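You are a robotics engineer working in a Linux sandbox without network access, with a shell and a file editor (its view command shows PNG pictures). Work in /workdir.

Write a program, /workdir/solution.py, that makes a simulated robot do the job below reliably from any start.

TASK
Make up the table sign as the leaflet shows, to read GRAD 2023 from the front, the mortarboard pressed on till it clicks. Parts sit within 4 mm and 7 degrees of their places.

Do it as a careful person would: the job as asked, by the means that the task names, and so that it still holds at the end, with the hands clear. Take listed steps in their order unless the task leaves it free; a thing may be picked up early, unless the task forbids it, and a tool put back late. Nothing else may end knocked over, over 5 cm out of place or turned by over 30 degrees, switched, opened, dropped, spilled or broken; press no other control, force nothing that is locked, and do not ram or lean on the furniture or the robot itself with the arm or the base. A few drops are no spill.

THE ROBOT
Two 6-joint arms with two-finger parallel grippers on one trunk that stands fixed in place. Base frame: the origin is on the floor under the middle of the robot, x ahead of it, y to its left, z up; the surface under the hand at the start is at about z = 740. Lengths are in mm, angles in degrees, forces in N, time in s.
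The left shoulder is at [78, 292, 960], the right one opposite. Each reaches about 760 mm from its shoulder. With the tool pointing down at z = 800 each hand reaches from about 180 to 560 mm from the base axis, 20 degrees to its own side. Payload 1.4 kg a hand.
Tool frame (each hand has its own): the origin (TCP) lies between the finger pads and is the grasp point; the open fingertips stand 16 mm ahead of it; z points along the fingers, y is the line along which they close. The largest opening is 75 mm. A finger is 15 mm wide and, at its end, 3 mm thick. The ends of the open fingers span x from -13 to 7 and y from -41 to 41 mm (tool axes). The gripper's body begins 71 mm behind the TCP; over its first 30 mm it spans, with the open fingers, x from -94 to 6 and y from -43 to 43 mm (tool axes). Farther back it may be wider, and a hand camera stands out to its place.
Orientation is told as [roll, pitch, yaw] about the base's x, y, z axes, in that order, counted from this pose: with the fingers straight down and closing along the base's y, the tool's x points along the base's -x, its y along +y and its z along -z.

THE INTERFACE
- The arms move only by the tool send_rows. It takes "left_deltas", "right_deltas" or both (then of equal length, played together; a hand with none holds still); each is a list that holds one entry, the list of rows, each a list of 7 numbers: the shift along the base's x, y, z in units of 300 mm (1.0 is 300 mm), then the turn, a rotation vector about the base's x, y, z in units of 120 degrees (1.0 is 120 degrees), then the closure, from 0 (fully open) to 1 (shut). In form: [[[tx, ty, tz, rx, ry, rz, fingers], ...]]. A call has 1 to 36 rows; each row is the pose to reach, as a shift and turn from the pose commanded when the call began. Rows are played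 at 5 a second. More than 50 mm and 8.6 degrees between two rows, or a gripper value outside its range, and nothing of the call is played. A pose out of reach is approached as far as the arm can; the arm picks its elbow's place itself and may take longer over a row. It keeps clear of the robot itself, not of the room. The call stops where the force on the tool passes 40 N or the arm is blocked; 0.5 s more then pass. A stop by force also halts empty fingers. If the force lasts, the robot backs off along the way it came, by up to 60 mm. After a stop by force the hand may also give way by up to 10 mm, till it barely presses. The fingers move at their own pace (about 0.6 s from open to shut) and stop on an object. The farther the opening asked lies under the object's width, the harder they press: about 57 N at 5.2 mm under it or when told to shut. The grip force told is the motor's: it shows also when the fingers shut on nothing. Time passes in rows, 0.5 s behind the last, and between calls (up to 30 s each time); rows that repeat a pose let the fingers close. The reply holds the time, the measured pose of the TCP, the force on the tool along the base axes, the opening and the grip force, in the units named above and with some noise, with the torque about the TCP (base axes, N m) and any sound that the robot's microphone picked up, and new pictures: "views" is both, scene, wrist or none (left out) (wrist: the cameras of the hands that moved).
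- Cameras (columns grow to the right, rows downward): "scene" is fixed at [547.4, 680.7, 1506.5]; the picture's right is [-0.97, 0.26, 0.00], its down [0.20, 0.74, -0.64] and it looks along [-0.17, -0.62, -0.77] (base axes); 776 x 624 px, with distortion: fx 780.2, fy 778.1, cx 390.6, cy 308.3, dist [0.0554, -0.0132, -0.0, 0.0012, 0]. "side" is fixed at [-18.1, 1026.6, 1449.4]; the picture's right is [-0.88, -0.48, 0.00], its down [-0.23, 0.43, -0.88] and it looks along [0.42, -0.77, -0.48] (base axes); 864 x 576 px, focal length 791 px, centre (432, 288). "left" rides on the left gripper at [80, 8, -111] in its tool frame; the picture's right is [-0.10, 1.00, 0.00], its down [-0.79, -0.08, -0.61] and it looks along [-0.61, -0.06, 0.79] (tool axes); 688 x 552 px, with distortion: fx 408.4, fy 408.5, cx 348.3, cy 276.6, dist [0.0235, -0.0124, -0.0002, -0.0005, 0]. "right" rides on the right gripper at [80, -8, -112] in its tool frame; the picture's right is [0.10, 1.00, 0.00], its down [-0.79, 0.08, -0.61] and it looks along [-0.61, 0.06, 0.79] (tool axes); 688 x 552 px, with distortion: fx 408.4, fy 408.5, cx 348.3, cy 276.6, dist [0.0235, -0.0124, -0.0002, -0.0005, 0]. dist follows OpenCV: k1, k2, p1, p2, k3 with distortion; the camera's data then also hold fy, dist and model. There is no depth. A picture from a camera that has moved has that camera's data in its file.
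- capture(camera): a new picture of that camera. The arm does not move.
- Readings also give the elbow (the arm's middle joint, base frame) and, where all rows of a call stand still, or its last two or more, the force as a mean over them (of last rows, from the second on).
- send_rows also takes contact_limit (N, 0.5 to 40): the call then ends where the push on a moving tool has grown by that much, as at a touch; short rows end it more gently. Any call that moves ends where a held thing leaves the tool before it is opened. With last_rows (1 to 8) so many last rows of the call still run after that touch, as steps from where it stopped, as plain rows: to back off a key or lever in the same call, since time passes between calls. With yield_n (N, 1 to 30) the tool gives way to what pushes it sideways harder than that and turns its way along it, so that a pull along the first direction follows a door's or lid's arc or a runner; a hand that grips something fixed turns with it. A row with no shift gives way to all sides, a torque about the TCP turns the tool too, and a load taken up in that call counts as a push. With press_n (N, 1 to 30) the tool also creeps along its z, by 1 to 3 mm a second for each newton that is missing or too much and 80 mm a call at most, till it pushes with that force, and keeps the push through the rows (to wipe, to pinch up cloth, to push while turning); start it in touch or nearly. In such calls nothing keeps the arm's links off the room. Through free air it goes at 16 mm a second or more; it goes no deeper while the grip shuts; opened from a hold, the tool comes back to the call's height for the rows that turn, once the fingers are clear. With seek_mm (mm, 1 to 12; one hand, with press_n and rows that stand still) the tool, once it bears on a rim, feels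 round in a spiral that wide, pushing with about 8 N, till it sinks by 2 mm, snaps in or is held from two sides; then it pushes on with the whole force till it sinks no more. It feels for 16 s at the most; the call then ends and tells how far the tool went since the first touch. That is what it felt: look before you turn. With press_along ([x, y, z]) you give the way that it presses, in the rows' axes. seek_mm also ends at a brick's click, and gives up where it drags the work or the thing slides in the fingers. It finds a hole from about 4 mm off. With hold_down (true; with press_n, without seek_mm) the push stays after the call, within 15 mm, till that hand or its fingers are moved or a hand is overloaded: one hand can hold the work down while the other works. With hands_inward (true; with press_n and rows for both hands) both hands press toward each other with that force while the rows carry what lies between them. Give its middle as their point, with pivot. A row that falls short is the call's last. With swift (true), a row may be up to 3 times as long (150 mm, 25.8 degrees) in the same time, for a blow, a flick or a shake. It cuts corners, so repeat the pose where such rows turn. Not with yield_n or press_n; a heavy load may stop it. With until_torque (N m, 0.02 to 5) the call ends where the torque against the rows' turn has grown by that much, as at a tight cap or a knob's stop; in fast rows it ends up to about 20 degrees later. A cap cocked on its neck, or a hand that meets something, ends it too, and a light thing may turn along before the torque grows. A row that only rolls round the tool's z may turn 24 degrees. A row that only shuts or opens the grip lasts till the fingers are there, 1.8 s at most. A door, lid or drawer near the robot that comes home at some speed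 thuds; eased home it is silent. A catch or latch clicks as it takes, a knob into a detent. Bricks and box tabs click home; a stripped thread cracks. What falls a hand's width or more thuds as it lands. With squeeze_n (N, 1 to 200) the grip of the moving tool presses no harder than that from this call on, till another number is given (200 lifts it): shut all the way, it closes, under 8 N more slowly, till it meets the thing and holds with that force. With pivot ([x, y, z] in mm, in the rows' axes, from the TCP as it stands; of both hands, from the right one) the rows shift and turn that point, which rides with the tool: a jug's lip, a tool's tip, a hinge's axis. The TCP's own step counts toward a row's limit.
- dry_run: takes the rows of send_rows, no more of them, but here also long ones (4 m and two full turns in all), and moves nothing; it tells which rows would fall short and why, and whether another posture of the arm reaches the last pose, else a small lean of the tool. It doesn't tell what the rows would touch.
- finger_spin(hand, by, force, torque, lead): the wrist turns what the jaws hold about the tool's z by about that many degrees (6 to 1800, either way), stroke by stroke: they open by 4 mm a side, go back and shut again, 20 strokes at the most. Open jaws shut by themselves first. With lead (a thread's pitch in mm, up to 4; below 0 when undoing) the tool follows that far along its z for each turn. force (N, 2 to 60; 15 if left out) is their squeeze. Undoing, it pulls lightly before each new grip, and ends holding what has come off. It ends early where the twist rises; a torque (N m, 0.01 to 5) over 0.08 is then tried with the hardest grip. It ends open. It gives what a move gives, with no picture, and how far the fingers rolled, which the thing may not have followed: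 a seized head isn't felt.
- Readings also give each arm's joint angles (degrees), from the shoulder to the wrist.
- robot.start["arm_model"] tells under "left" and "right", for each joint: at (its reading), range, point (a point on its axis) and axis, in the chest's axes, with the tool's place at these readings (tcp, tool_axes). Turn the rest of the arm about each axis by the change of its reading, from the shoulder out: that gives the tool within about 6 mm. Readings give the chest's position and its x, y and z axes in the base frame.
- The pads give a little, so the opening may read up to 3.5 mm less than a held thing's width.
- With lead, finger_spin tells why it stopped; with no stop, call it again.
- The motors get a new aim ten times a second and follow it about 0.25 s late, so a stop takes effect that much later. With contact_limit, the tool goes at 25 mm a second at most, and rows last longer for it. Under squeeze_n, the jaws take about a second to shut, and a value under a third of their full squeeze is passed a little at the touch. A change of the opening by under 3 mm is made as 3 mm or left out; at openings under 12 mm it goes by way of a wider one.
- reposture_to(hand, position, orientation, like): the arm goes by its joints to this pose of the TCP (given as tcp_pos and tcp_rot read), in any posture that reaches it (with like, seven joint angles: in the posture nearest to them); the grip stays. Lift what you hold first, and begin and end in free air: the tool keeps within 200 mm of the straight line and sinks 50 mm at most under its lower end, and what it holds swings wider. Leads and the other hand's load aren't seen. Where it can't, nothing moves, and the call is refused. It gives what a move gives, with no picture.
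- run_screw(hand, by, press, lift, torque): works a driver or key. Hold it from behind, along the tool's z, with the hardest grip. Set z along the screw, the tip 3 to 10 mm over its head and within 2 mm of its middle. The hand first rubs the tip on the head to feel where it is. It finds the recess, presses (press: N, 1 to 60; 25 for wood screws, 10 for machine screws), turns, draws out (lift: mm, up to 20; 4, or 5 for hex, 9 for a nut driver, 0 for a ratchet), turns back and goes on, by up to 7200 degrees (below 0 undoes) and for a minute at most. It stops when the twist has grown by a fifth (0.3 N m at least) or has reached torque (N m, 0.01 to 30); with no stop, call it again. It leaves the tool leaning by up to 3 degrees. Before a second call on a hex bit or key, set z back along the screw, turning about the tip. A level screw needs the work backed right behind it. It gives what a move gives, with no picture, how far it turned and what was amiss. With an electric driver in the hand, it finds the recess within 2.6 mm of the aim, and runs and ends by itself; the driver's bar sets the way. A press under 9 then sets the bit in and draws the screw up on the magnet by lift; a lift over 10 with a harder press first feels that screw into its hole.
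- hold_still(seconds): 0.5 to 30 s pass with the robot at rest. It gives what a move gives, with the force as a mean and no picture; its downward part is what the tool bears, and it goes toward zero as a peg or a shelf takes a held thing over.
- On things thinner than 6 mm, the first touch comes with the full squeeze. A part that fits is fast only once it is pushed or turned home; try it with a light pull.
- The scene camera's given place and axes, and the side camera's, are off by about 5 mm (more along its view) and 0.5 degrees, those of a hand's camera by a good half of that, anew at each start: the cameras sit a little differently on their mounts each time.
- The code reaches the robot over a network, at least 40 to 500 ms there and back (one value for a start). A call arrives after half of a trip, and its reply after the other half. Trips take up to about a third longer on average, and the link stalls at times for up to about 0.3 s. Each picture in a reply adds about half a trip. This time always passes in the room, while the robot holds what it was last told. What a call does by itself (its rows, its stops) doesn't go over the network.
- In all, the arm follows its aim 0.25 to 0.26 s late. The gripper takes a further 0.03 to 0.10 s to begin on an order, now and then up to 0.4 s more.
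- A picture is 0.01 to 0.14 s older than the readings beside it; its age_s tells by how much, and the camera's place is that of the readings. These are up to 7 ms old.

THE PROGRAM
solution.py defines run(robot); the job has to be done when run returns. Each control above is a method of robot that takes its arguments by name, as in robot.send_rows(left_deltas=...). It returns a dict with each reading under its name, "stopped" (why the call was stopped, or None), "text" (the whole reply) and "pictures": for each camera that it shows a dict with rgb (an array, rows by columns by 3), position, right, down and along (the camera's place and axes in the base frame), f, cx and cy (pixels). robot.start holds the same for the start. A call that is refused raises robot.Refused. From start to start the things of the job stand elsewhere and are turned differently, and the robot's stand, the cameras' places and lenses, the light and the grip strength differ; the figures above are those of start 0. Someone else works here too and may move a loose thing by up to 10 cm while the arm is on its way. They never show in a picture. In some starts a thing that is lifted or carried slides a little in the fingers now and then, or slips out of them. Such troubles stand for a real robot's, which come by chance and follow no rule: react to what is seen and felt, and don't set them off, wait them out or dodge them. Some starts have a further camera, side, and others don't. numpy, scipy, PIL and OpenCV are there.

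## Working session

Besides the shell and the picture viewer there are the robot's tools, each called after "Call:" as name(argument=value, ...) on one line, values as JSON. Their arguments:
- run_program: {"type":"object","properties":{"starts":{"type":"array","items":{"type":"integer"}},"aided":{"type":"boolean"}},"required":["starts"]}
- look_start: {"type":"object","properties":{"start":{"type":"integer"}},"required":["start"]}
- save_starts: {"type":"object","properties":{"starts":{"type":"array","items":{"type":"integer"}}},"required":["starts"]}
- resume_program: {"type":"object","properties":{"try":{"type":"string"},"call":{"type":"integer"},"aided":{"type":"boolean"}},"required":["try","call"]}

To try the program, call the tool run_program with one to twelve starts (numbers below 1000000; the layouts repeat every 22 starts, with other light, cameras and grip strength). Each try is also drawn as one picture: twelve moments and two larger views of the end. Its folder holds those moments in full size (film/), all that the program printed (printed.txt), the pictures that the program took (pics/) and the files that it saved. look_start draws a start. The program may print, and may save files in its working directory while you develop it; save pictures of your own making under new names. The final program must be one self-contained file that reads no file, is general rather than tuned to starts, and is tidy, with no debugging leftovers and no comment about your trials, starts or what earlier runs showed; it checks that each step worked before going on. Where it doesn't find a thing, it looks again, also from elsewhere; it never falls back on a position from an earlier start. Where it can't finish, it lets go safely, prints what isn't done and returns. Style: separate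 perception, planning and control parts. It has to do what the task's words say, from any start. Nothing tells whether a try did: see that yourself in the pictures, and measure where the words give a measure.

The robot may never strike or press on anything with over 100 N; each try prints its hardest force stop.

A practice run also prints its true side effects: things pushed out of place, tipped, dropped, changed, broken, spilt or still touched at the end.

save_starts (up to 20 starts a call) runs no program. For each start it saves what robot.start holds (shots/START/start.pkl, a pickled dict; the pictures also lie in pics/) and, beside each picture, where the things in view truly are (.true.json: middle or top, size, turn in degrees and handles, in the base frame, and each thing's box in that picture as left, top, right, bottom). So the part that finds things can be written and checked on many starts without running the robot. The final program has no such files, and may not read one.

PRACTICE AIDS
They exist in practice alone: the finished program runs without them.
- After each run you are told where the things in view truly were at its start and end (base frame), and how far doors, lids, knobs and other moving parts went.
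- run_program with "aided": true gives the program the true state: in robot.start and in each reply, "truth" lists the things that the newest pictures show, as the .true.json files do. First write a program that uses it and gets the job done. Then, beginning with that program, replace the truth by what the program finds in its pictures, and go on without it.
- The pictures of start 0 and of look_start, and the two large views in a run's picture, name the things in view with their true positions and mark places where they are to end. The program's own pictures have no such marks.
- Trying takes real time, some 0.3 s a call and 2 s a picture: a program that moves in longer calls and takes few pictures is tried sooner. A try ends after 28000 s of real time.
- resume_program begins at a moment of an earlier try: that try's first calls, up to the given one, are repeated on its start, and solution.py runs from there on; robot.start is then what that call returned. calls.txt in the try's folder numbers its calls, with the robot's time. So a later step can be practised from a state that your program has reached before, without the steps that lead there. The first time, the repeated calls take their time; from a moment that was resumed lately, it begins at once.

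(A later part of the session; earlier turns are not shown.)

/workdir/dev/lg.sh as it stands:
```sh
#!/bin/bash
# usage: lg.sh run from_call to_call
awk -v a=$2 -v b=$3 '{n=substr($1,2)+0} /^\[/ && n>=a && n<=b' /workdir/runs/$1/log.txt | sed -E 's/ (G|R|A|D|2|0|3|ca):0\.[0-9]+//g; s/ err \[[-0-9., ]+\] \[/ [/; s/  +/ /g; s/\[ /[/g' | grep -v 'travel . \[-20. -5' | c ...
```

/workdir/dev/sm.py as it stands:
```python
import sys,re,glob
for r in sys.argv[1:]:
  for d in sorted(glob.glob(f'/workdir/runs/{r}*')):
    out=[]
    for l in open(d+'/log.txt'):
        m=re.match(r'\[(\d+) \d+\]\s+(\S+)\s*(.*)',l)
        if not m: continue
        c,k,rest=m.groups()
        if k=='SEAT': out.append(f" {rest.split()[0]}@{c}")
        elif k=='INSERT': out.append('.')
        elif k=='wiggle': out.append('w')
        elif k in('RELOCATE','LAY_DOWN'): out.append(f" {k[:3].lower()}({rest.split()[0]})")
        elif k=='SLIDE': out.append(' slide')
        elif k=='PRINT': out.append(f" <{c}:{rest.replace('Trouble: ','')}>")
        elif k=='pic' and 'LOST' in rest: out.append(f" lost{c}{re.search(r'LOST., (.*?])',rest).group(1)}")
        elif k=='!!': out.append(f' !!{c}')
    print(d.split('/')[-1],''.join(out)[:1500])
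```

Call:
run_program(starts=[65,111,117,118,125,129,130,141,150,153,156,157])

```text
start 65: the program ran to its end; ended at 589 s after 289 calls; force stops 0; side effects: none; picture: runs/022_start65/film.png
truly, at the start (base frame, mm): sign plinth middle [582.0, -107.0, 779.0], turned -65.0 degrees; g-shaped letter middle [552.0, -450.0, 748.0], turned -87.0 degrees; r-shaped letter middle [549.0, 103.0, 748.0], turned -77.0 degrees; a-shaped letter middle [646.0, -320.0, 748.0], turned -77.0 degrees; d-shaped letter middle [563.0, 199.0, 748.0], turned -93.0 degrees; two-shaped numeral middle [535.0, -328.0, 748.0], turned -128.0 degrees; zero-shaped numeral middle [350.0, 181.0, 748.0], turned -64.0 degrees; two-shaped numeral middle [437.0, 100.0, 748.0], turned -92.0 degrees; three-shaped numeral middle [324.0, -279.0, 748.0], turned -71.0 degrees; mortarboard middle [358.0, -72.0, 751.0], turned -108.0 degrees
truly, at the end (base frame, mm): sign plinth middle [334.0, -34.0, 779.0], turned -66.0 degrees; g-shaped letter middle [536.0, -243.0, 748.0], turned -141.0 degrees; r-shaped letter middle [546.0, 108.0, 748.0], turned -87.0 degrees; a-shaped letter middle [646.0, -320.0, 748.0], turned -77.0 degrees; d-shaped letter middle [563.0, 199.0, 748.0], turned -93.0 degrees; two-shaped numeral middle [535.0, -328.0, 748.0], turned -128.0 degrees; zero-shaped numeral middle [350.0, 181.0, 748.0], turned -64.0 degrees; two-shaped numeral middle [429.0, 275.0, 748.0], turned -22.0 degrees; three-shaped numeral middle [324.0, -279.0, 748.0], turned -71.0 degrees; mortarboard middle [472.0, -362.0, 751.0], turned -21.0 degrees
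Trouble: the cap isn't where it was
Trouble: the G isn't where it was
Trouble: the left hand missed the G
Trouble: the left hand missed the G
Trouble: the left hand missed the G
Trouble: the left hand missed the G
Trouble: the left hand missed the G
Trouble: the left hand missed the G
Trouble: the left hand missed the G
Trouble: the left hand missed the G
Not in place: G, R, A, D, 2, 0, 2, 3, cap
calls 289 pics 104 clock 589 cpu 108

start 111: the program ran to its end; ended at 879 s after 514 calls; force stops 0; side effects: none; picture: runs/022_start111/film.png
truly, at the start (base frame, mm): sign plinth middle [450.0, -1.0, 779.0], turned 180.0 degrees; g-shaped letter middle [576.0, -414.0, 748.0], turned -90.0 degrees; r-shaped letter middle [584.0, 134.0, 748.0], turned -79.0 degrees; a-shaped letter middle [624.0, -264.0, 748.0], turned -104.0 degrees; d-shaped letter middle [701.0, 173.0, 748.0], turned -101.0 degrees; two-shaped numeral middle [509.0, -206.0, 748.0], turned -89.0 degrees; zero-shaped numeral middle [480.0, 217.0, 748.0], turned -76.0 degrees; two-shaped numeral middle [583.0, 229.0, 748.0], turned -124.0 degrees; three-shaped numeral middle [380.0, -248.0, 748.0], turned -88.0 degrees; mortarboard middle [392.0, -150.0, 751.0], turned -138.0 degrees
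truly, at the end (base frame, mm): sign plinth middle [341.0, 96.0, 779.0], turned 122.0 degrees; g-shaped letter middle [369.0, -3.0, 846.0], turned 122.0 degrees; r-shaped letter middle [334.0, 52.0, 846.0], turned 122.0 degrees; a-shaped letter middle [298.0, 108.0, 846.0], turned 122.0 degrees; d-shaped letter middle [264.0, 164.0, 846.0], turned 122.0 degrees; two-shaped numeral middle [371.0, 105.0, 781.0], turned 122.0 degrees; zero-shaped numeral middle [398.0, 63.0, 781.0], turned 122.0 degrees; two-shaped numeral middle [425.0, 20.0, 781.0], turned 122.0 degrees; three-shaped numeral middle [345.0, 147.0, 781.0], turned 122.0 degrees; mortarboard middle [318.0, 205.0, 791.0], turned 122.0 degrees
Trouble: the A isn't where it was
Trouble: the plinth isn't where it should be
The sign is made up.
calls 514 pics 217 clock 878 cpu 104

start 117: the program ran to its end; ended at 919 s after 472 calls; force stops 0; side effects: none; picture: runs/022_start117/film.png
truly, at the start (base frame, mm): sign plinth middle [440.0, -111.0, 779.0], turned 171.0 degrees; g-shaped letter middle [590.0, -515.0, 748.0], turned -119.0 degrees; r-shaped letter middle [567.0, 63.0, 748.0], turned -62.0 degrees; a-shaped letter middle [570.0, -263.0, 748.0], turned -100.0 degrees; d-shaped letter middle [611.0, 168.0, 748.0], turned -68.0 degrees; two-shaped numeral middle [563.0, -434.0, 748.0], turned -86.0 degrees; zero-shaped numeral middle [482.0, 153.0, 748.0], turned -79.0 degrees; two-shaped numeral middle [405.0, 66.0, 748.0], turned -123.0 degrees; three-shaped numeral middle [478.0, -475.0, 748.0], turned -85.0 degrees; mortarboard middle [356.0, -292.0, 751.0], turned -114.0 degrees
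truly, at the end (base frame, mm): sign plinth middle [440.0, -111.0, 779.0], turned 171.0 degrees; g-shaped letter middle [532.0, -157.0, 846.0], turned 171.0 degrees; r-shaped letter middle [468.0, -146.0, 846.0], turned 171.0 degrees; a-shaped letter middle [402.0, -136.0, 846.0], turned 170.0 degrees; d-shaped letter middle [337.0, -125.0, 846.0], turned 171.0 degrees; two-shaped numeral middle [454.0, -83.0, 781.0], turned 170.0 degrees; zero-shaped numeral middle [502.0, -91.0, 781.0], turned 171.0 degrees; two-shaped numeral middle [552.0, -99.0, 781.0], turned 171.0 degrees; three-shaped numeral middle [404.0, -75.0, 781.0], turned 170.0 degrees; mortarboard middle [343.0, -57.0, 791.0], turned 171.0 degrees
Trouble: the G isn't where it was
The sign is made up.
calls 472 pics 195 clock 918 cpu 80

start 118: the program ran to its end; ended at 879 s after 487 calls; force stops 0; side effects: none; picture: runs/022_start118/film.png
truly, at the start (base frame, mm): sign plinth middle [647.0, -50.0, 779.0], turned -82.0 degrees; g-shaped letter middle [668.0, -362.0, 748.0], turned -102.0 degrees; r-shaped letter middle [484.0, 33.0, 748.0], turned -118.0 degrees; a-shaped letter middle [610.0, -259.0, 748.0], turned -86.0 degrees; d-shaped letter middle [592.0, 295.0, 748.0], turned -86.0 degrees; two-shaped numeral middle [318.0, -182.0, 748.0], turned -68.0 degrees; zero-shaped numeral middle [553.0, 227.0, 748.0], turned -101.0 degrees; two-shaped numeral middle [407.0, 139.0, 748.0], turned -122.0 degrees; three-shaped numeral middle [491.0, -315.0, 748.0], turned -77.0 degrees; mortarboard middle [461.0, -162.0, 751.0], turned -120.0 degrees
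truly, at the end (base frame, mm): sign plinth middle [343.0, 34.0, 779.0], turned -65.0 degrees; g-shaped letter middle [329.0, 136.0, 846.0], turned -65.0 degrees; r-shaped letter middle [356.0, 76.0, 846.0], turned -65.0 degrees; a-shaped letter middle [384.0, 16.0, 846.0], turned -66.0 degrees; d-shaped letter middle [412.0, -43.0, 846.0], turned -65.0 degrees; two-shaped numeral middle [270.0, 120.0, 781.0], turned -66.0 degrees; zero-shaped numeral middle [291.0, 75.0, 781.0], turned -66.0 degrees; two-shaped numeral middle [312.0, 29.0, 781.0], turned -66.0 degrees; three-shaped numeral middle [333.0, -16.0, 781.0], turned -65.0 degrees; mortarboard middle [352.0, -77.0, 791.0], turned -64.0 degrees
Trouble: the G isn't where it was
The sign is made up.
calls 487 pics 201 clock 878 cpu 101

start 125: the program ran to its end; ended at 838 s after 469 calls; force stops 0; side effects: none; picture: runs/022_start125/film.png
truly, at the start (base frame, mm): sign plinth middle [573.0, -66.0, 779.0], turned -79.0 degrees; g-shaped letter middle [647.0, -383.0, 748.0], turned -128.0 degrees; r-shaped letter middle [563.0, 142.0, 748.0], turned -96.0 degrees; a-shaped letter middle [668.0, -282.0, 748.0], turned -89.0 degrees; d-shaped letter middle [560.0, 265.0, 748.0], turned -75.0 degrees; two-shaped numeral middle [487.0, -286.0, 748.0], turned -119.0 degrees; zero-shaped numeral middle [315.0, 112.0, 748.0], turned -46.0 degrees; two-shaped numeral middle [360.0, 16.0, 748.0], turned -99.0 degrees; three-shaped numeral middle [511.0, -362.0, 748.0], turned -95.0 degrees; mortarboard middle [312.0, -146.0, 751.0], turned 141.0 degrees
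truly, at the end (base frame, mm): sign plinth middle [337.0, 57.0, 779.0], turned -61.0 degrees; g-shaped letter middle [317.0, 158.0, 846.0], turned -62.0 degrees; r-shaped letter middle [348.0, 100.0, 846.0], turned -62.0 degrees; a-shaped letter middle [379.0, 42.0, 846.0], turned -61.0 degrees; d-shaped letter middle [411.0, -16.0, 846.0], turned -61.0 degrees; two-shaped numeral middle [259.0, 138.0, 781.0], turned -61.0 degrees; zero-shaped numeral middle [283.0, 94.0, 781.0], turned -62.0 degrees; two-shaped numeral middle [307.0, 50.0, 781.0], turned -61.0 degrees; three-shaped numeral middle [331.0, 6.0, 781.0], turned -62.0 degrees; mortarboard middle [354.0, -53.0, 791.0], turned -61.0 degrees
The sign is made up.
calls 469 pics 196 clock 837 cpu 98

start 129: the program ran to its end; ended at 420 s after 154 calls; force stops 0; side effects: none; picture: runs/022_start129/film.png
truly, at the start (base frame, mm): sign plinth middle [590.0, -41.0, 779.0], turned 116.0 degrees; g-shaped letter middle [584.0, -422.0, 748.0], turned -83.0 degrees; r-shaped letter middle [582.0, 175.0, 748.0], turned -89.0 degrees; a-shaped letter middle [657.0, -249.0, 748.0], turned -86.0 degrees; d-shaped letter middle [566.0, 258.0, 748.0], turned -97.0 degrees; two-shaped numeral middle [476.0, -287.0, 748.0], turned -108.0 degrees; zero-shaped numeral middle [379.0, 221.0, 748.0], turned -59.0 degrees; two-shaped numeral middle [358.0, 58.0, 748.0], turned -58.0 degrees; three-shaped numeral middle [380.0, -243.0, 748.0], turned -49.0 degrees; mortarboard middle [383.0, -108.0, 751.0], turned 73.0 degrees
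truly, at the end (base frame, mm): sign plinth middle [590.0, -41.0, 779.0], turned 116.0 degrees; g-shaped letter middle [584.0, -422.0, 748.0], turned -83.0 degrees; r-shaped letter middle [582.0, 175.0, 748.0], turned -89.0 degrees; a-shaped letter middle [657.0, -249.0, 748.0], turned -86.0 degrees; d-shaped letter middle [566.0, 258.0, 748.0], turned -97.0 degrees; two-shaped numeral middle [476.0, -287.0, 748.0], turned -108.0 degrees; zero-shaped numeral middle [379.0, 221.0, 748.0], turned -59.0 degrees; two-shaped numeral middle [278.0, 237.0, 748.0], turned -30.0 degrees; three-shaped numeral middle [380.0, -243.0, 748.0], turned -49.0 degrees; mortarboard middle [274.0, -199.0, 751.0], turned -180.0 degrees
Trouble: the 2 isn't where it was
Trouble: the 2 isn't where it was
Trouble: the 2 isn't where it was
Trouble: the 2 isn't where it was
Trouble: the 2 isn't where it was
Trouble: the 2 isn't where it was
Trouble: the 2 isn't where it was
Trouble: the cap isn't where it was
Trouble: the cap isn't where it was
Trouble: the R isn't where it was
Trouble: the plinth isn't where it was
Trouble: the plinth isn't where it was
Trouble: the plinth isn't where it was
Trouble: the plinth isn't where it was
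Not in place: G, R, A, D, 2, 0, 2, 3, cap
calls 154 pics 93 clock 420 cpu 123

start 130: the program ran to its end; ended at 800 s after 453 calls; force stops 0; side effects: none; picture: runs/022_start130/film.png
truly, at the start (base frame, mm): sign plinth middle [461.0, -9.0, 779.0], turned 150.0 degrees; g-shaped letter middle [641.0, -398.0, 748.0], turned -80.0 degrees; r-shaped letter middle [558.0, 173.0, 748.0], turned -99.0 degrees; a-shaped letter middle [546.0, -225.0, 748.0], turned -86.0 degrees; d-shaped letter middle [679.0, 256.0, 748.0], turned -102.0 degrees; two-shaped numeral middle [423.0, -290.0, 748.0], turned -103.0 degrees; zero-shaped numeral middle [421.0, 252.0, 748.0], turned -92.0 degrees; two-shaped numeral middle [421.0, 183.0, 748.0], turned -113.0 degrees; three-shaped numeral middle [513.0, -372.0, 748.0], turned -46.0 degrees; mortarboard middle [417.0, -194.0, 751.0], turned 19.0 degrees
truly, at the end (base frame, mm): sign plinth middle [351.0, 17.0, 779.0], turned 131.0 degrees; g-shaped letter middle [393.0, -78.0, 846.0], turned 131.0 degrees; r-shaped letter middle [350.0, -28.0, 846.0], turned 130.0 degrees; a-shaped letter middle [307.0, 23.0, 846.0], turned 131.0 degrees; d-shaped letter middle [264.0, 73.0, 846.0], turned 131.0 degrees; two-shaped numeral middle [380.0, 30.0, 781.0], turned 130.0 degrees; zero-shaped numeral middle [412.0, -8.0, 781.0], turned 130.0 degrees; two-shaped numeral middle [445.0, -46.0, 781.0], turned 131.0 degrees; three-shaped numeral middle [347.0, 68.0, 781.0], turned 130.0 degrees; mortarboard middle [312.0, 121.0, 791.0], turned 130.0 degrees
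The sign is made up.
calls 453 pics 190 clock 800 cpu 101

start 141: the program ran to its end; ended at 1341 s after 687 calls; force stops 0; side effects: none; picture: runs/022_start141/film.png
truly, at the start (base frame, mm): sign plinth middle [572.0, -80.0, 779.0], turned -93.0 degrees; g-shaped letter middle [589.0, -406.0, 748.0], turned -128.0 degrees; r-shaped letter middle [629.0, 156.0, 748.0], turned -97.0 degrees; a-shaped letter middle [565.0, -311.0, 748.0], turned -92.0 degrees; d-shaped letter middle [584.0, 256.0, 748.0], turned -100.0 degrees; two-shaped numeral middle [329.0, -236.0, 748.0], turned -76.0 degrees; zero-shaped numeral middle [467.0, 241.0, 748.0], turned -75.0 degrees; two-shaped numeral middle [479.0, 167.0, 748.0], turned -92.0 degrees; three-shaped numeral middle [402.0, -310.0, 748.0], turned -83.0 degrees; mortarboard middle [424.0, -169.0, 751.0], turned -11.0 degrees
truly, at the end (base frame, mm): sign plinth middle [365.0, -22.0, 779.0], turned -75.0 degrees; g-shaped letter middle [368.0, 81.0, 846.0], turned -75.0 degrees; r-shaped letter middle [386.0, 18.0, 846.0], turned -75.0 degrees; a-shaped letter middle [403.0, -46.0, 846.0], turned -75.0 degrees; d-shaped letter middle [421.0, -110.0, 846.0], turned -75.0 degrees; two-shaped numeral middle [307.0, 75.0, 781.0], turned -74.0 degrees; zero-shaped numeral middle [321.0, 27.0, 781.0], turned -75.0 degrees; two-shaped numeral middle [334.0, -21.0, 781.0], turned -75.0 degrees; three-shaped numeral middle [348.0, -69.0, 781.0], turned -74.0 degrees; mortarboard middle [349.0, 215.0, 751.0], turned -40.0 degrees
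Trouble: the 2 isn't where it was
Trouble: the right arm didn't get there: right hand out of reach, approached as far as the arm can
Trouble: the right arm didn't get there: right hand out of reach, approached as far as the arm can
Trouble: the right arm didn't get there: right hand out of reach, approached as far as the arm can
Trouble: the right arm didn't get there: right hand out of reach, approached as far as the arm can
Trouble: the right arm didn't get there: right hand out of reach, approached as far as the arm can
Trouble: the right arm didn't get there: right hand out of reach, approached as far as the arm can
Trouble: the right arm didn't get there: right hand out of reach, approached as far as the arm can
Trouble: the right arm didn't get there: right hand out of reach, approached as far as the arm can
Trouble: the right arm didn't get there: right hand out of reach, approached as far as the arm can
Trouble: the right arm didn't get there: right hand out of reach, approached as far as the arm can
Trouble: the right arm didn't get there: right hand out of reach, approached as far as the arm can
Not in place: cap
calls 687 pics 259 clock 1341 cpu 149

start 150: the program ran to its end; ended at 906 s after 517 calls; force stops 0; side effects: none; picture: runs/022_start150/film.png
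truly, at the start (base frame, mm): sign plinth middle [602.0, -90.0, 779.0], turned -87.0 degrees; g-shaped letter middle [652.0, -431.0, 748.0], turned -126.0 degrees; r-shaped letter middle [552.0, 122.0, 748.0], turned -80.0 degrees; a-shaped letter middle [554.0, -292.0, 748.0], turned -86.0 degrees; d-shaped letter middle [661.0, 195.0, 748.0], turned -93.0 degrees; two-shaped numeral middle [440.0, -322.0, 748.0], turned -107.0 degrees; zero-shaped numeral middle [523.0, 217.0, 748.0], turned -91.0 degrees; two-shaped numeral middle [395.0, -27.0, 748.0], turned -76.0 degrees; three-shaped numeral middle [534.0, -360.0, 748.0], turned -82.0 degrees; mortarboard middle [374.0, -111.0, 751.0], turned 80.0 degrees
truly, at the end (base frame, mm): sign plinth middle [359.0, 98.0, 779.0], turned -49.0 degrees; g-shaped letter middle [316.0, 192.0, 846.0], turned -49.0 degrees; r-shaped letter middle [360.0, 143.0, 846.0], turned -49.0 degrees; a-shaped letter middle [403.0, 93.0, 846.0], turned -49.0 degrees; d-shaped letter middle [446.0, 43.0, 846.0], turned -49.0 degrees; two-shaped numeral middle [264.0, 161.0, 781.0], turned -49.0 degrees; zero-shaped numeral middle [297.0, 123.0, 781.0], turned -49.0 degrees; two-shaped numeral middle [330.0, 85.0, 781.0], turned -49.0 degrees; three-shaped numeral middle [363.0, 48.0, 781.0], turned -50.0 degrees; mortarboard middle [398.0, -5.0, 791.0], turned -49.0 degrees
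Trouble: the 2 isn't where it was
The sign is made up.
calls 517 pics 213 clock 905 cpu 102

start 153: the program ran to its end; ended at 895 s after 515 calls; force stops 0; side effects: none; picture: runs/022_start153/film.png
truly, at the start (base frame, mm): sign plinth middle [582.0, -107.0, 779.0], turned -65.0 degrees; g-shaped letter middle [552.0, -450.0, 748.0], turned -87.0 degrees; r-shaped letter middle [549.0, 103.0, 748.0], turned -77.0 degrees; a-shaped letter middle [646.0, -320.0, 748.0], turned -77.0 degrees; d-shaped letter middle [563.0, 199.0, 748.0], turned -93.0 degrees; two-shaped numeral middle [535.0, -328.0, 748.0], turned -128.0 degrees; zero-shaped numeral middle [350.0, 181.0, 748.0], turned -64.0 degrees; two-shaped numeral middle [437.0, 100.0, 748.0], turned -92.0 degrees; three-shaped numeral middle [324.0, -279.0, 748.0], turned -71.0 degrees; mortarboard middle [358.0, -72.0, 751.0], turned -108.0 degrees
truly, at the end (base frame, mm): sign plinth middle [354.0, 47.0, 779.0], turned -61.0 degrees; g-shaped letter middle [332.0, 148.0, 846.0], turned -61.0 degrees; r-shaped letter middle [364.0, 91.0, 846.0], turned -61.0 degrees; a-shaped letter middle [396.0, 33.0, 846.0], turned -61.0 degrees; d-shaped letter middle [428.0, -25.0, 846.0], turned -61.0 degrees; two-shaped numeral middle [274.0, 129.0, 781.0], turned -61.0 degrees; zero-shaped numeral middle [299.0, 84.0, 781.0], turned -61.0 degrees; two-shaped numeral middle [323.0, 40.0, 781.0], turned -61.0 degrees; three-shaped numeral middle [347.0, -3.0, 781.0], turned -61.0 degrees; mortarboard middle [370.0, -62.0, 791.0], turned -61.0 degrees
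Trouble: the 0 isn't where it was
The sign is made up.
calls 515 pics 209 clock 894 cpu 106

start 156: the program ran to its end; ended at 832 s after 491 calls; force stops 0; side effects: none; picture: runs/022_start156/film.png
truly, at the start (base frame, mm): sign plinth middle [516.0, 48.0, 779.0], turned -89.0 degrees; g-shaped letter middle [605.0, -293.0, 748.0], turned -122.0 degrees; r-shaped letter middle [562.0, 271.0, 748.0], turned -97.0 degrees; a-shaped letter middle [610.0, -167.0, 748.0], turned -49.0 degrees; d-shaped letter middle [577.0, 398.0, 748.0], turned -114.0 degrees; two-shaped numeral middle [399.0, -189.0, 748.0], turned -112.0 degrees; zero-shaped numeral middle [435.0, 334.0, 748.0], turned -103.0 degrees; two-shaped numeral middle [388.0, 223.0, 748.0], turned -123.0 degrees; three-shaped numeral middle [487.0, -186.0, 748.0], turned -75.0 degrees; mortarboard middle [390.0, -44.0, 751.0], turned 177.0 degrees
truly, at the end (base frame, mm): sign plinth middle [425.0, 82.0, 779.0], turned -87.0 degrees; g-shaped letter middle [450.0, 183.0, 846.0], turned -87.0 degrees; r-shaped letter middle [453.0, 117.0, 846.0], turned -87.0 degrees; a-shaped letter middle [457.0, 50.0, 846.0], turned -87.0 degrees; d-shaped letter middle [460.0, -15.0, 846.0], turned -87.0 degrees; two-shaped numeral middle [390.0, 190.0, 781.0], turned -87.0 degrees; zero-shaped numeral middle [392.0, 139.0, 781.0], turned -87.0 degrees; two-shaped numeral middle [395.0, 90.0, 781.0], turned -87.0 degrees; three-shaped numeral middle [397.0, 40.0, 781.0], turned -87.0 degrees; mortarboard middle [392.0, -24.0, 791.0], turned -87.0 degrees
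Trouble: the plinth isn't where it was
Trouble: the G slipped from the right hand
Trouble: the D slipped from the left hand
The sign is made up.
calls 491 pics 203 clock 832 cpu 100

start 157: the program ran to its end; ended at 849 s after 471 calls; force stops 0; side effects: none; picture: runs/022_start157/film.png
truly, at the start (base frame, mm): sign plinth middle [525.0, -116.0, 779.0], turned -172.0 degrees; g-shaped letter middle [551.0, -508.0, 748.0], turned -66.0 degrees; r-shaped letter middle [659.0, 42.0, 748.0], turned -65.0 degrees; a-shaped letter middle [487.0, -261.0, 748.0], turned -109.0 degrees; d-shaped letter middle [628.0, 180.0, 748.0], turned -76.0 degrees; two-shaped numeral middle [405.0, -352.0, 748.0], turned -134.0 degrees; zero-shaped numeral middle [555.0, 93.0, 748.0], turned -82.0 degrees; two-shaped numeral middle [406.0, 70.0, 748.0], turned -70.0 degrees; three-shaped numeral middle [546.0, -409.0, 748.0], turned -87.0 degrees; mortarboard middle [289.0, -209.0, 751.0], turned -69.0 degrees
truly, at the end (base frame, mm): sign plinth middle [352.0, -28.0, 779.0], turned 128.0 degrees; g-shaped letter middle [389.0, -124.0, 846.0], turned 128.0 degrees; r-shaped letter middle [349.0, -73.0, 846.0], turned 127.0 degrees; a-shaped letter middle [308.0, -21.0, 846.0], turned 128.0 degrees; d-shaped letter middle [267.0, 32.0, 846.0], turned 128.0 degrees; two-shaped numeral middle [381.0, -17.0, 781.0], turned 128.0 degrees; zero-shaped numeral middle [412.0, -56.0, 781.0], turned 129.0 degrees; two-shaped numeral middle [443.0, -95.0, 781.0], turned 128.0 degrees; three-shaped numeral middle [350.0, 23.0, 781.0], turned 127.0 degrees; mortarboard middle [318.0, 77.0, 791.0], turned 128.0 degrees
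The sign is made up.
calls 471 pics 195 clock 849 cpu 94
```

```bash
cd /workdir; python3 dev/sm.py 022 | cut -c1-600; dev/lg.sh 022_start65 0 135 200
```

```text
022_start111  slide G@51. R@97. <124:the A isn't where it was> A@155. D@201. 2@245. 0@291.w. 2@347. 3@393.w. rel(cap) lay(cap) rel(cap) lay(cap) cap@466. <471:the plinth isn't where it should be> lay(cap) cap@490. <514:The sign is made up.>
022_start117  rel(G) lay(G) lost35['G'] <35:the G isn't where it was> G@63.w R@110. A@154. D@204. 2@246.w 0@295. 2@341.w 3@388.w.w rel(cap) lay(cap) cap@444. <472:The sign is made up.>
022_start118  slide rel(R) lay(R) rel(2) lay(2) rel(cap) lay(cap) <85:the G isn't where it was> G@112. R@153. A@200. D@246. 2@291. 0@335.w. 2@389. 3@432. cap@463. <487:The sign is made up.>
022_start125  slide rel(R) lay(R) rel(0) lay(0) rel(2) lay(2) G@108. R@149. A@199. D@242.w 2@290. 0@335. 2@377. 3@419. cap@448. <469:The sign is made up.>
022_start129  slide rel(2) lost18['2'] <18:the 2 isn't where it was> slide rel(2) lost25['2'] <25:the 2 isn't where it was> slide rel(2) <32:the 2 isn't where it was> slide rel(2) <39:the 2 isn't where it was> slide rel(2) <46:the 2 isn't where it was> slide rel(2) lost53['2'] <53:the 2 isn't where it was> slide rel(2) <60:the 2 isn't where it was> slide rel(2) lost69['D'] lay(2) rel(cap) <82:the cap isn't where it was> slide rel(cap) lost89['cap'] <89:the cap isn't where it was> slide rel(R) lost96['R'] <96:the R isn't where it was> slide rel(cap) lay(cap) lost132['plinth'] <132:the plinth is
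022_start130  slide G@52. R@95. A@139. D@182.w 2@229.w. 0@289. 2@337. 3@381.w rel(cap) lay(cap) cap@429. <453:The sign is made up.>
022_start141  slide rel(cap) lay(cap) G@69. R@115. A@157. D@203. 2@250.w 0@294. lost317['2'] <317:the 2 isn't where it was> rel(2) lay(2) 2@361.w. 3@420. cap@453. !!465 <465:the right arm didn't get there: right hand out of reach, approached as far as the arm can> cap@465. !!481 <481:the right arm didn't get there: right hand out of reach, approached as far as the arm can> cap@481. !!500 <500:the right arm didn't get there: right hand out of reach, approached as far as the arm can> lay(cap) cap@523. !!534 <534:the right arm didn't get there: right hand out of reach, approached as far as the ar
022_start150  slide rel(R) lay(R) rel(2) lost38['2'] <39:the 2 isn't where it was> slide rel(2) lay(2) G@103. R@146. A@187.w. rel(D) lay(D) D@261. 2@307. 0@353. 2@398.w. 3@451.w. cap@492. <517:The sign is made up.>
022_start153  slide rel(R) lay(R) lost25['R'] rel(0) <29:the 0 isn't where it was> slide rel(0) lay(0) rel(2) lay(2) rel(cap) lay(cap) G@124. R@167.w A@218. D@262. 2@306. 0@348.w. 2@402.w. 3@460. cap@490. <515:The sign is made up.>
022_start156  slide rel(2) lay(2) rel(cap) lay(cap) <40:the plinth isn't where it was> !!54 <54:the G slipped from the right hand> G@84. R@130. A@174. !!208 <208:the D slipped from the left hand> D@238. lost275['2'] 2@283. 0@327.w lost351['2'] 2@377. 3@419.w.w cap@463. <491:The sign is made up.>
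022_start157  slide rel(2) lay(2) G@65. R@118.w. A@178. D@219. 2@264. 0@307.w 2@351. 3@395. rel(cap) lay(cap) cap@449. <471:The sign is made up.>
022_start65  lost7['cap'] slide rel(2) lay(2) rel(cap) <30:the cap isn't where it was> slide rel(cap) lost49['2'] lay(cap) lost60['2'] lost77['G', 'cap'] lost78['2'] <78:the G isn't where it was> rel(G) lost84['cap'] lost87['2'] lay(G) lost105['2'] <129:the left hand missed the G> lost137['2'] <145:the left hand missed the G> <160:the left hand missed the G> lay(G) lost187['2'] <197:the left hand missed the G> <214:the left hand missed the G> <229:the left hand missed the G> lay(G) lost243['D'] lost256['2'] lost261['A'] <267:the left hand missed the G> <282:the left hand missed the G> lay(G) <
[0 0] leaflet (array([756.8, -23.8]), np.float64(4.4))
[0 0] pic 1 scene ('NEW', ['plinth', 'G', 'A', 'D', '2', '0', '2', '3', 'cap']) 2.3s
[0 0] pic 2 left pl:0.65 0.2s
[0 0] pic 3 right pl:0.57 ('NEW', ['R']) 1.3s
[0 0] SURVEY
[5 12] pic 4 scene pl:0.72 0.2s
[6 12] pic 5 left pl:0.65 0.2s
[7 12] pic 6 right pl:0.57 ('LOST', ['cap']) 0.4s
[8 19] travel l [28. 31. 84. 31. 93. -62.] [532.2 85. 918.4]
[9 19] pic 7 left pl:0.62 ('NEW', ['cap']) 0.4s
[10 19] pic 8 scene pl:0.74 0.2s
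[11 24] MOVE_PLINTH 
[11 24] SLIDE goal [330. -40.]@-64 clear [6, 8] left y[-80, 30, 64]z[0.71, -0.0, -0.71]c-1o75 m25
[11 24] RELOCATE 2 6 goal [330. -40.]@-64 clear [6, 8] left y[-80, 30, 64]z[0.71, -0.0, -0.71]c-1o75 m25
[11 24] COME_DOWN 2 left x[0, -4, 8]z[0.0, 0.94, 0.34]c-1o58 m196
[12 36] travel l [32. 28. 108. 23. 101. 32.] [407.9 92.1 815.3]
[13 36] pic 9 scene pl:0.73 0.9s
[14 36] pic 10 left 2*:0.78 pl:0.71 2[437.1 91.9 748.1]@-91 0.2s
[14 36] confirm 2 True
[15 40] glide l 35.5 err [0.6 -1.9 1.7 -0.5 -0.4 0.2] F [0.2 -0.2 1.7] w 58.0
[16 40] pic 11 left 2*:0.76 pl:0.73 2[437.3 91.9 748.1]@-91 0.1s
[17 42] glide l 2.7 err [-1.7 0.2 -0.8 0.3 0.2 -0.2] F [-1.9 0.2 0.3] w 58.0
[18 44] glide l 19.3 err [-0.4 -0.3 -0.7 -0. 0.2 0.1] F [1. -0.8 0.7] w 58.0
[19 46] grip l 36.0 35.2 True moved [0.4 -0.2 -0.2 -0.1 -0.1 -0. ]
[20 48] glide l 55.0 err [-1. 1. -3.3 0.1 0.3 -0. ] F [-0.3 -1. -1.2] w 35.2
[21 48] pic 12 left 2*:0.65 pl:0.74 2held[-0.9 -0.1 0.6 -0.1 0.4 0.1] 0.3s
[21 48] LAY_DOWN 2 6 goal [330. -40.]@-64 clear [6, 8] left y[-80, 30, 64]z[0.71, -0.0, -0.71]c-1o75 m25
[22 52] travel l [11. 25. 112. 37. 111. 83.] [418.9 241.8 816.2]
[23 54] glide l 54.5 err [1.2 0.2 1.3 -0.2 -0.4 0.3] F [-0.1 -0.8 1.5] w 35.2
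[25 58] glide l 55.0 err [-1.4 0.3 -2.6 0. 0.2 -0.1] F [1. 0. -1.9] w 58.2
[26 58] pic 13 left 2*:0.81 2[429.4 268.8 748.1]@-22 0.2s
[26 58] RELOCATE cap 8 goal [330. -40.]@-64 clear [6, 8] left y[-80, 30, 64]z[0.71, -0.0, -0.71]c-1o75 m25
[27 62] COME_DOWN cap right x[0, 0, 16]z[-0.0, -0.0, -1.0]c+0o75 m191
[28 66] travel r [26. 37. 94. 50. 89. 40.] [362.2 -81.9 821.6]
[29 66] pic 14 scene pl:0.75 0.3s
[30 66] pic 15 right pl:0.87 | MISS cap[343.1 -36.5 751.9]@-108 0.4s
[30 66] confirm cap True
[30 66] PRINT Trouble: the cap isn't where it was
[30 66] SURVEY
[32 72] pic 16 scene pl:0.75 0.2s
[33 72] pic 17 left pl:0.69 0.2s
[34 72] pic 18 right pl:0.58 0.4s
[34 72] MOVE_PLINTH 
[34 72] SLIDE goal [330. -40.]@-64 clear [8] left y[-80, 30, 64]z[0.71, -0.0, -0.71]c-1o75 m25
[34 72] RELOCATE cap 8 goal [330. -40.]@-64 clear [8] left y[-80, 30, 64]z[0.71, -0.0, -0.71]c-1o75 m25
[34 72] COME_DOWN cap right x[0, 0, 16]z[-0.0, -0.0, -1.0]c+0o75 m191
[35 84] travel r [32. 37. 92. 51. 89. 46.] [343.9 -38.1 823.5]
[36 84] pic 19 scene pl:0.77 0.4s
[37 84] pic 20 right ca*:0.91 pl:0.85 cap[342.5 -36.3 751.9]@-108 0.2s
[38 87] glide r 39.9 err [-2.8 -1.4 -4. -0.1 0.2 -0.1] F [0.6 -0.2 1.1] w 75.0
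[39 87] pic 21 right ca*:0.89 cap[342.4 -36.3 751.9]@-108 0.1s
[40 88] glide r 4.5 err [-2.7 -0.6 -0.8 -0.3 0.4 0.1] F [0.4 0.2 -1.1] w 75.0
[41 90] glide r 2.9 err [-0.1 1.3 0.6 0.1 -0.2 0.3] F [-1.4 -1.1 0. ] w 75.0
[42 92] glide r 20.6 err [-0.3 1.8 2.9 0.2 -0.1 0. ] F [0.6 0.7 0.3] w 75.0
[43 93] glide r 3.4 err [-1.8 -1.8 -2.9 -0.2 0.3 -0. ] F [-2. -1.6 0.5] w 75.0
[44 94] glide r 3.8 err [-2.4 -2.4 -1. -0.4 0.5 -0.1] F [0.1 -0.7 -1. ] w 75.0
[45 96] glide r 3.5 err [2.5 1.3 1.2 0.3 -0.3 -0.1] F [2.5 2.1 -1.1] w 75.0
[46 98] glide r 3.1 err [0.5 -0.4 -0.9 -0. -0.2 0.2] F [1.3 1. -0.5] w 75.0
[47 99] grip r 54.0 52.9 True moved [-0.7 -0.2 -0.5 0.1 -0. 0. ]
[48 101] glide r 55.0 err [-1. -0.5 -2.4 -0.2 0.2 0. ] F [0.7 0.1 -0.6] w 52.9
[49 101] pic 22 right ca*:0.85 ('LOST', ['2']) capheld[0.4 -0.2 0.6 0.1 0.1 -0. ] 0.8s
[49 101] LAY_DOWN cap 8 goal [330. -40.]@-64 clear [8] left y[-80, 30, 64]z[0.71, -0.0, -0.71]c-1o75 m25
[50 106] travel r [-3. 42. 84. 55. 88. -77.] [458.2 -327. 820. ]
[51 108] glide r 53.9 err [0.7 0.7 -0.3 0. -0.1 0.1] F [0.5 -0.4 -0.1] w 52.9
[53 112] glide r 55.0 err [-0.9 -0.5 -3.6 0.1 0.3 -0.1] F [-0.7 -0.9 -0.7] w 74.9
[54 112] pic 23 right ca*:0.88 ('NEW', ['2']) cap[460.7 -328.6 751.8]@-20 0.7s
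[55 117] COME_DOWN plinth left y[-80, 30, 64]z[0.71, -0.0, -0.71]c-1o75 m25
[56 122] travel l [27. 52. 63. 24. 66. -24.] [575.6 -21.7 865.9]
[57 122] pic 24 scene pl:0.75 0.3s
[58 122] pic 25 left pl*:0.69 plinth[585.1 -114.1 778.8]@-64 0.5s
[59 125] glide l 35.0 err [1.1 0.4 1.8 -0.1 -0.3 -0. ] F [-0.3 0.3 1. ] w 75.0
[60 125] pic 26 left pl*:0.73 ('LOST', ['2']) plinth[585.1 -114. 778.9]@-64 1.3s
[61 128] glide l 22.0 err [-1.2 -0.1 1.5 -0.1 0.1 -0. ] F [0. 0.6 1.2] w 75.0
[62 130] glide l 1.9 err [-1.2 0.6 -4.2 0.2 0.3 0. ] F [-4.5 1.3 1. ] w 75.0
[63 131] glide l 4.4 err [-1. 0.4 -1.2 0.2 0.2 -0.2] F [1.4 0.2 -0.6] w 75.0
[64 133] grip l 60.0 60.0 True moved [0.1 -0.3 0.3 -0.1 -0. -0.1]
[65 138] glide l 265.7 err [14.6 4.3 3.3 -0.4 -1.2 5.1] F [6.5 -2.1 0.9] w 60.0
[66 140] glide l 31.1 err [26.3 7. 6.2 -0.8 -2.1 9.2] F [4.5 4.5 2.1] w 60.0
[67 142] glide l 40.3 err [30.7 1.2 10.6 -0.8 -3.7 7.1] F [5.1 2.1 0.8] w 60.0
[68 144] glide l 4.3 err [1.4 1.1 1.2 -0.2 -0. 0.2] F [-4.1 5.3 4.9] w 60.0
[70 148] glide l 55.0 err [-3.2 0.7 -4.6 0.2 0.5 -0.3] F [0.1 0.1 -1.7] w 74.9
[71 148] pic 27 left pl*:0.66 plinth[334.7 -43.6 779.1]@-66 0.8s
[71 148] SURVEY
[73 153] pic 28 scene pl:0.65 ('NEW', ['2']) 1.5s
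[74 153] pic 29 left pl:0.93 0.1s
[75 153] pic 30 right 0.4s
[75 153] COME_DOWN G right x[0, -4, 8]z[0.0, 0.94, 0.34]c-1o74 m116
[76 161] travel r [-23. 52. 66. 44. 80. -29.] [518. -458.7 817.7]
[77 161] pic 31 scene pl:0.70 ('LOST', ['G', 'cap']) 2.2s
[78 161] pic 32 right | MISS ('LOST', ['2']) ('NEW', ['G']) G[540.1 -418.5 748. ]@-86 1.4s
[78 161] confirm G True
[78 161] PRINT Trouble: the G isn't where it was
[78 161] SURVEY
[80 169] pic 33 scene pl:0.66 ('NEW', ['2', 'cap']) 2.2s
[81 169] pic 34 left pl:0.96 0.1s
[82 169] pic 35 right 0.4s
[82 169] RELOCATE G 0
[82 169] COME_DOWN G right x[0, -5, 68]z[0.0, 0.77, 0.64]c-1o74 m200
[83 178] travel r [-20. 43. 91. 9. 75. -22.] [556.3 -418. 816. ]
[84 178] pic 36 scene pl:0.74 ('LOST', ['cap']) 2.0s
[85 178] pic 37 right G*:0.83 G[540.1 -419.8 748.1]@-86 0.7s
[85 178] confirm G True
[86 183] glide r 36.8 err [-2.5 2.7 -4.4 0.1 0.4 0.2] F [-0.1 0.9 1.3] w 74.9
[87 183] pic 38 right G*:0.71 ('LOST', ['2']) G[540.1 -419.7 748.2]@-86 0.7s
[88 186] glide r 5.3 err [-1.5 3.3 -2.9 0.3 0.4 0.2] F [-2.5 1.4 0.7] w 74.9
[89 187] glide r 4.7 err [2.7 0.1 1.1 -0.3 -0.3 0.1] F [0.5 -0.3 -1.2] w 74.9
[90 189] glide r 21.2 err [-0.3 -0.7 1. 0.2 -0.1 0.1] F [0.6 0.6 1.3] w 74.9
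[91 191] grip r 52.0 51.0 True moved [0.8 -0.6 -0. -0. -0.2 -0.3]
[92 193] glide r 55.0 err [-1.5 1. -4.8 0.2 0.6 0.1] F [1.3 -0.3 -2.1] w 51.0
[93 193] pic 39 right G*:0.66 Gheld[-0.3 0.3 0.6 0.5 -0.3 0.1] 0.9s
[93 193] LAY_DOWN G 0 
[94 197] travel r [-21. 47. 78. 39. 51. -69.] [531.2 -375.8 816.3]
[95 199] glide r 53.6 err [0.5 0.2 -0.1 0.1 0. 0.2] F [0.1 0.4 1. ] w 51.0
[97 203] glide r 55.0 err [-1.3 0.6 -3.2 0. 0.1 -0.1] F [0.3 0.3 -2.1] w 74.0
[98 203] pic 40 right G*:0.86 ('NEW', ['cap']) G[520.5 -390.2 748.2]@-39 2.2s
[98 203] SURVEY
[100 209] pic 41 scene pl:0.65 ('NEW', ['2']) 1.6s
[101 209] pic 42 left pl:0.95 0.1s
[102 209] pic 43 right 0.4s
[102 209] COME_DOWN G right x[0, -4, 8]z[0.0, 0.94, 0.34]c-1o74 m124
[103 216] travel r [-20. 49. 71. 53. 70. -73.] [498.5 -422.4 816.5]
[104 216] pic 44 scene pl:0.69 0.3s
[105 216] pic 45 right G*:0.81 ('LOST', ['2']) G[520.6 -389.9 748.2]@-40 1.8s
[105 216] confirm G True
[106 222] glide r 37.3 err [-0.3 -2.4 0.7 -0.1 -0.3 -0.1] F [-1.3 -0.5 0.6] w 74.0
[107 222] pic 46 right G*:0.81 G[520.5 -389.8 748.2]@-40 0.8s
[108 225] glide r 2.6 err [-1. -0.1 0. 0.2 0.2 -0.3] F [-2.5 1.1 1.1] w 74.0
[109 226] glide r 20.0 err [-2.1 1.8 -1.2 -0.1 0.7 0.1] F [-2.2 1.2 1.1] w 74.0
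[110 228] glide r 3.0 err [-0.1 2. -1.4 0. 0.2 0.1] F [1.2 -0.2 -1.9] w 74.0
[111 229] glide r 2.4 err [-0.9 1.4 -0.4 0.1 0.4 0.2] F [-0.7 -0.5 -1.2] w 74.0
[112 231] grip r 52.0 51.0 True moved [1.8 -1. 1. -0. -0.5 -0.1]
[113 233] glide r 55.0 err [-0.2 0.4 -1.8 0.1 0.4 -0. ] F [0.4 0.2 -1.8] w 51.0
[114 233] pic 47 right G*:0.78 Gheld[-0.6 0.1 0.2 0.5 -0.4 0.5] 1.3s
[114 233] HAND_OVER G y[2, 0, 69]z[0.17, -0.0, -0.98]c-1o30 m61
[115 241] travel r [41. 46. 97. -50. 43. -51.] [432.9 216.2 941.7]
[116 241] pic 48 right G*:0.87 Gheld[-0.5 0. -0.6 0.4 0.1 0.6] 0.1s
[117 244] travel l [-15. -31. 136. 23. 56. -3.] [351.8 275.6 1011. ]
[118 244] pic 49 left | MISS Gheld[-0.5 0. -0.6 0.4 0.1 0.6] 0.5s
[118 244] WATCH_FACE left G
[119 248] travel l [2. -40. 120. 45. 84. 57.] [317.2 226.8 1100. ]
[120 248] pic 50 left | MISS Gheld[-0.5 0. -0.6 0.4 0.1 0.6] 0.3s
[121 248] pic 51 right G*:0.84 Gheld[-0.2 -0. -1.1 0.3 0.2 0.6] 0.1s
[122 252] travel l [-15. -31. 136. 23. 56. -3.] [352. 275.5 1011.9]
[123 254] glide l 22.4 err [-0.4 1.3 -1.1 -0.1 -0.2 0.3] F [-0.8 0.4 0.6] w 30.5
[124 254] pic 52 left | MISS Gheld[-0.2 -0. -1.1 0.3 0.2 0.6] 0.2s
[125 256] glide l 28.2 err [-2.4 -0.6 -5.1 0.3 0.8 0. ] F [-1.2 -0.3 -0.7] w 30.5
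[126 257] glide l 5.7 err [0.6 -0.9 0.6 0.1 -0.3 -0.3] F [0.2 -0.8 -1.2] w 30.5
[127 259] grip l 16.0 0.0 False moved [0.1 0.1 0.5 -0.1 -0. 0. ]
[129 263] glide l 50.0 err [-0.4 0.4 -0.3 0.1 0.1 0.1] F [0.8 -0.6 -0.7] w 30.0
[129 263] PRINT Trouble: the left hand missed the G
[129 263] HAND_OVER G y[0, 0, 69]z[-0.0, -0.0, -1.0]c+0o30 m63
[131 269] travel r [34. 44. 97. -17. 52. -73.] [482.2 120.1 848.4]
[132 269] pic 53 right G*:0.84 Gheld[-0. -0. -1.2 0.3 0.2 0.6] 0.3s
[133 273] travel l [-10. 12. 134. -9. 36. 5.] [423.1 219. 892.4]
[134 273] pic 54 left | MISS Gheld[-0. -0. -1.2 0.3 0.2 0.6] 0.3s
[134 273] WATCH_FACE left G
[135 278] travel l [1. -21. 150. 5. 70. 90.] [366.4 187.7 945.5]
```

```bash
cd /workdir && ls && ls runs | tail -15 && wc -l src/*.py && cat dev/lg.sh && cat dev/build.py
```

```text
dev
pics
runs
shots
solution.py
src
start0
017_start63
017_start64
021_start47
022_start111
022_start117
022_start118
022_start125
022_start129
022_start130
022_start141
022_start150
022_start153
022_start156
022_start157
022_start65
   179 src/a_geometry.py
   220 src/b_shapes.py
   195 src/c_robot.py
   293 src/d_vision.py
   535 src/e_world.py
   221 src/f_space.py
   417 src/g_plans.py
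   221 src/h_control.py
   373 src/i_job.py
  2654 total
#!/bin/bash
# usage: lg.sh run from_call to_call
awk -v a=$2 -v b=$3 '{n=substr($1,2)+0} /^\[/ && n>=a && n<=b' /workdir/runs/$1/log.txt | sed -E 's/ (G|R|A|D|2|0|3|ca):0\.[0-9]+//g; s/ err \[[-0-9., ]+\] \[/ [/; s/  +/ /g; s/\[ /[/g' | grep -v 'travel . \[-20. -5' | cut -c1-${4:-170}
"""build.py [d|x] [snap=RUN:CALL] [exp=FILE] [code lines...]"""
import glob,sys,base64,zlib
s=''.join(open(f).read() for f in sorted(glob.glob('/workdir/src/*.py')))
if len(sys.argv)>1:
    s+=f"\nDRAW={'d' in sys.argv[1]}\nJOBSTEPS='survey come_down watch_face move_plinth relocate lay_down hand_over seat insert inspect give_up'.split()\n"
    for a in sys.argv[2:]:
        if a.startswith('snap='):
            r,c=a[5:].split(':');s+=f"SNAP={base64.b64encode(zlib.compress(open(f'/workdir/runs/{r}/s{int(c):04d}.pkl','rb').read()))!r}\nSNAP_CALL={c}\n"
        elif a.startswith('exp='): s+=f"EXPERIMENT={open(a[4:]).read()!r}\n"
        else: s+=a+'\n'
    s+=open('/workdir/dev/hooks.py').read()
open('/workdir/solution.py','w').write(s);compile(s,'s','exec')
```

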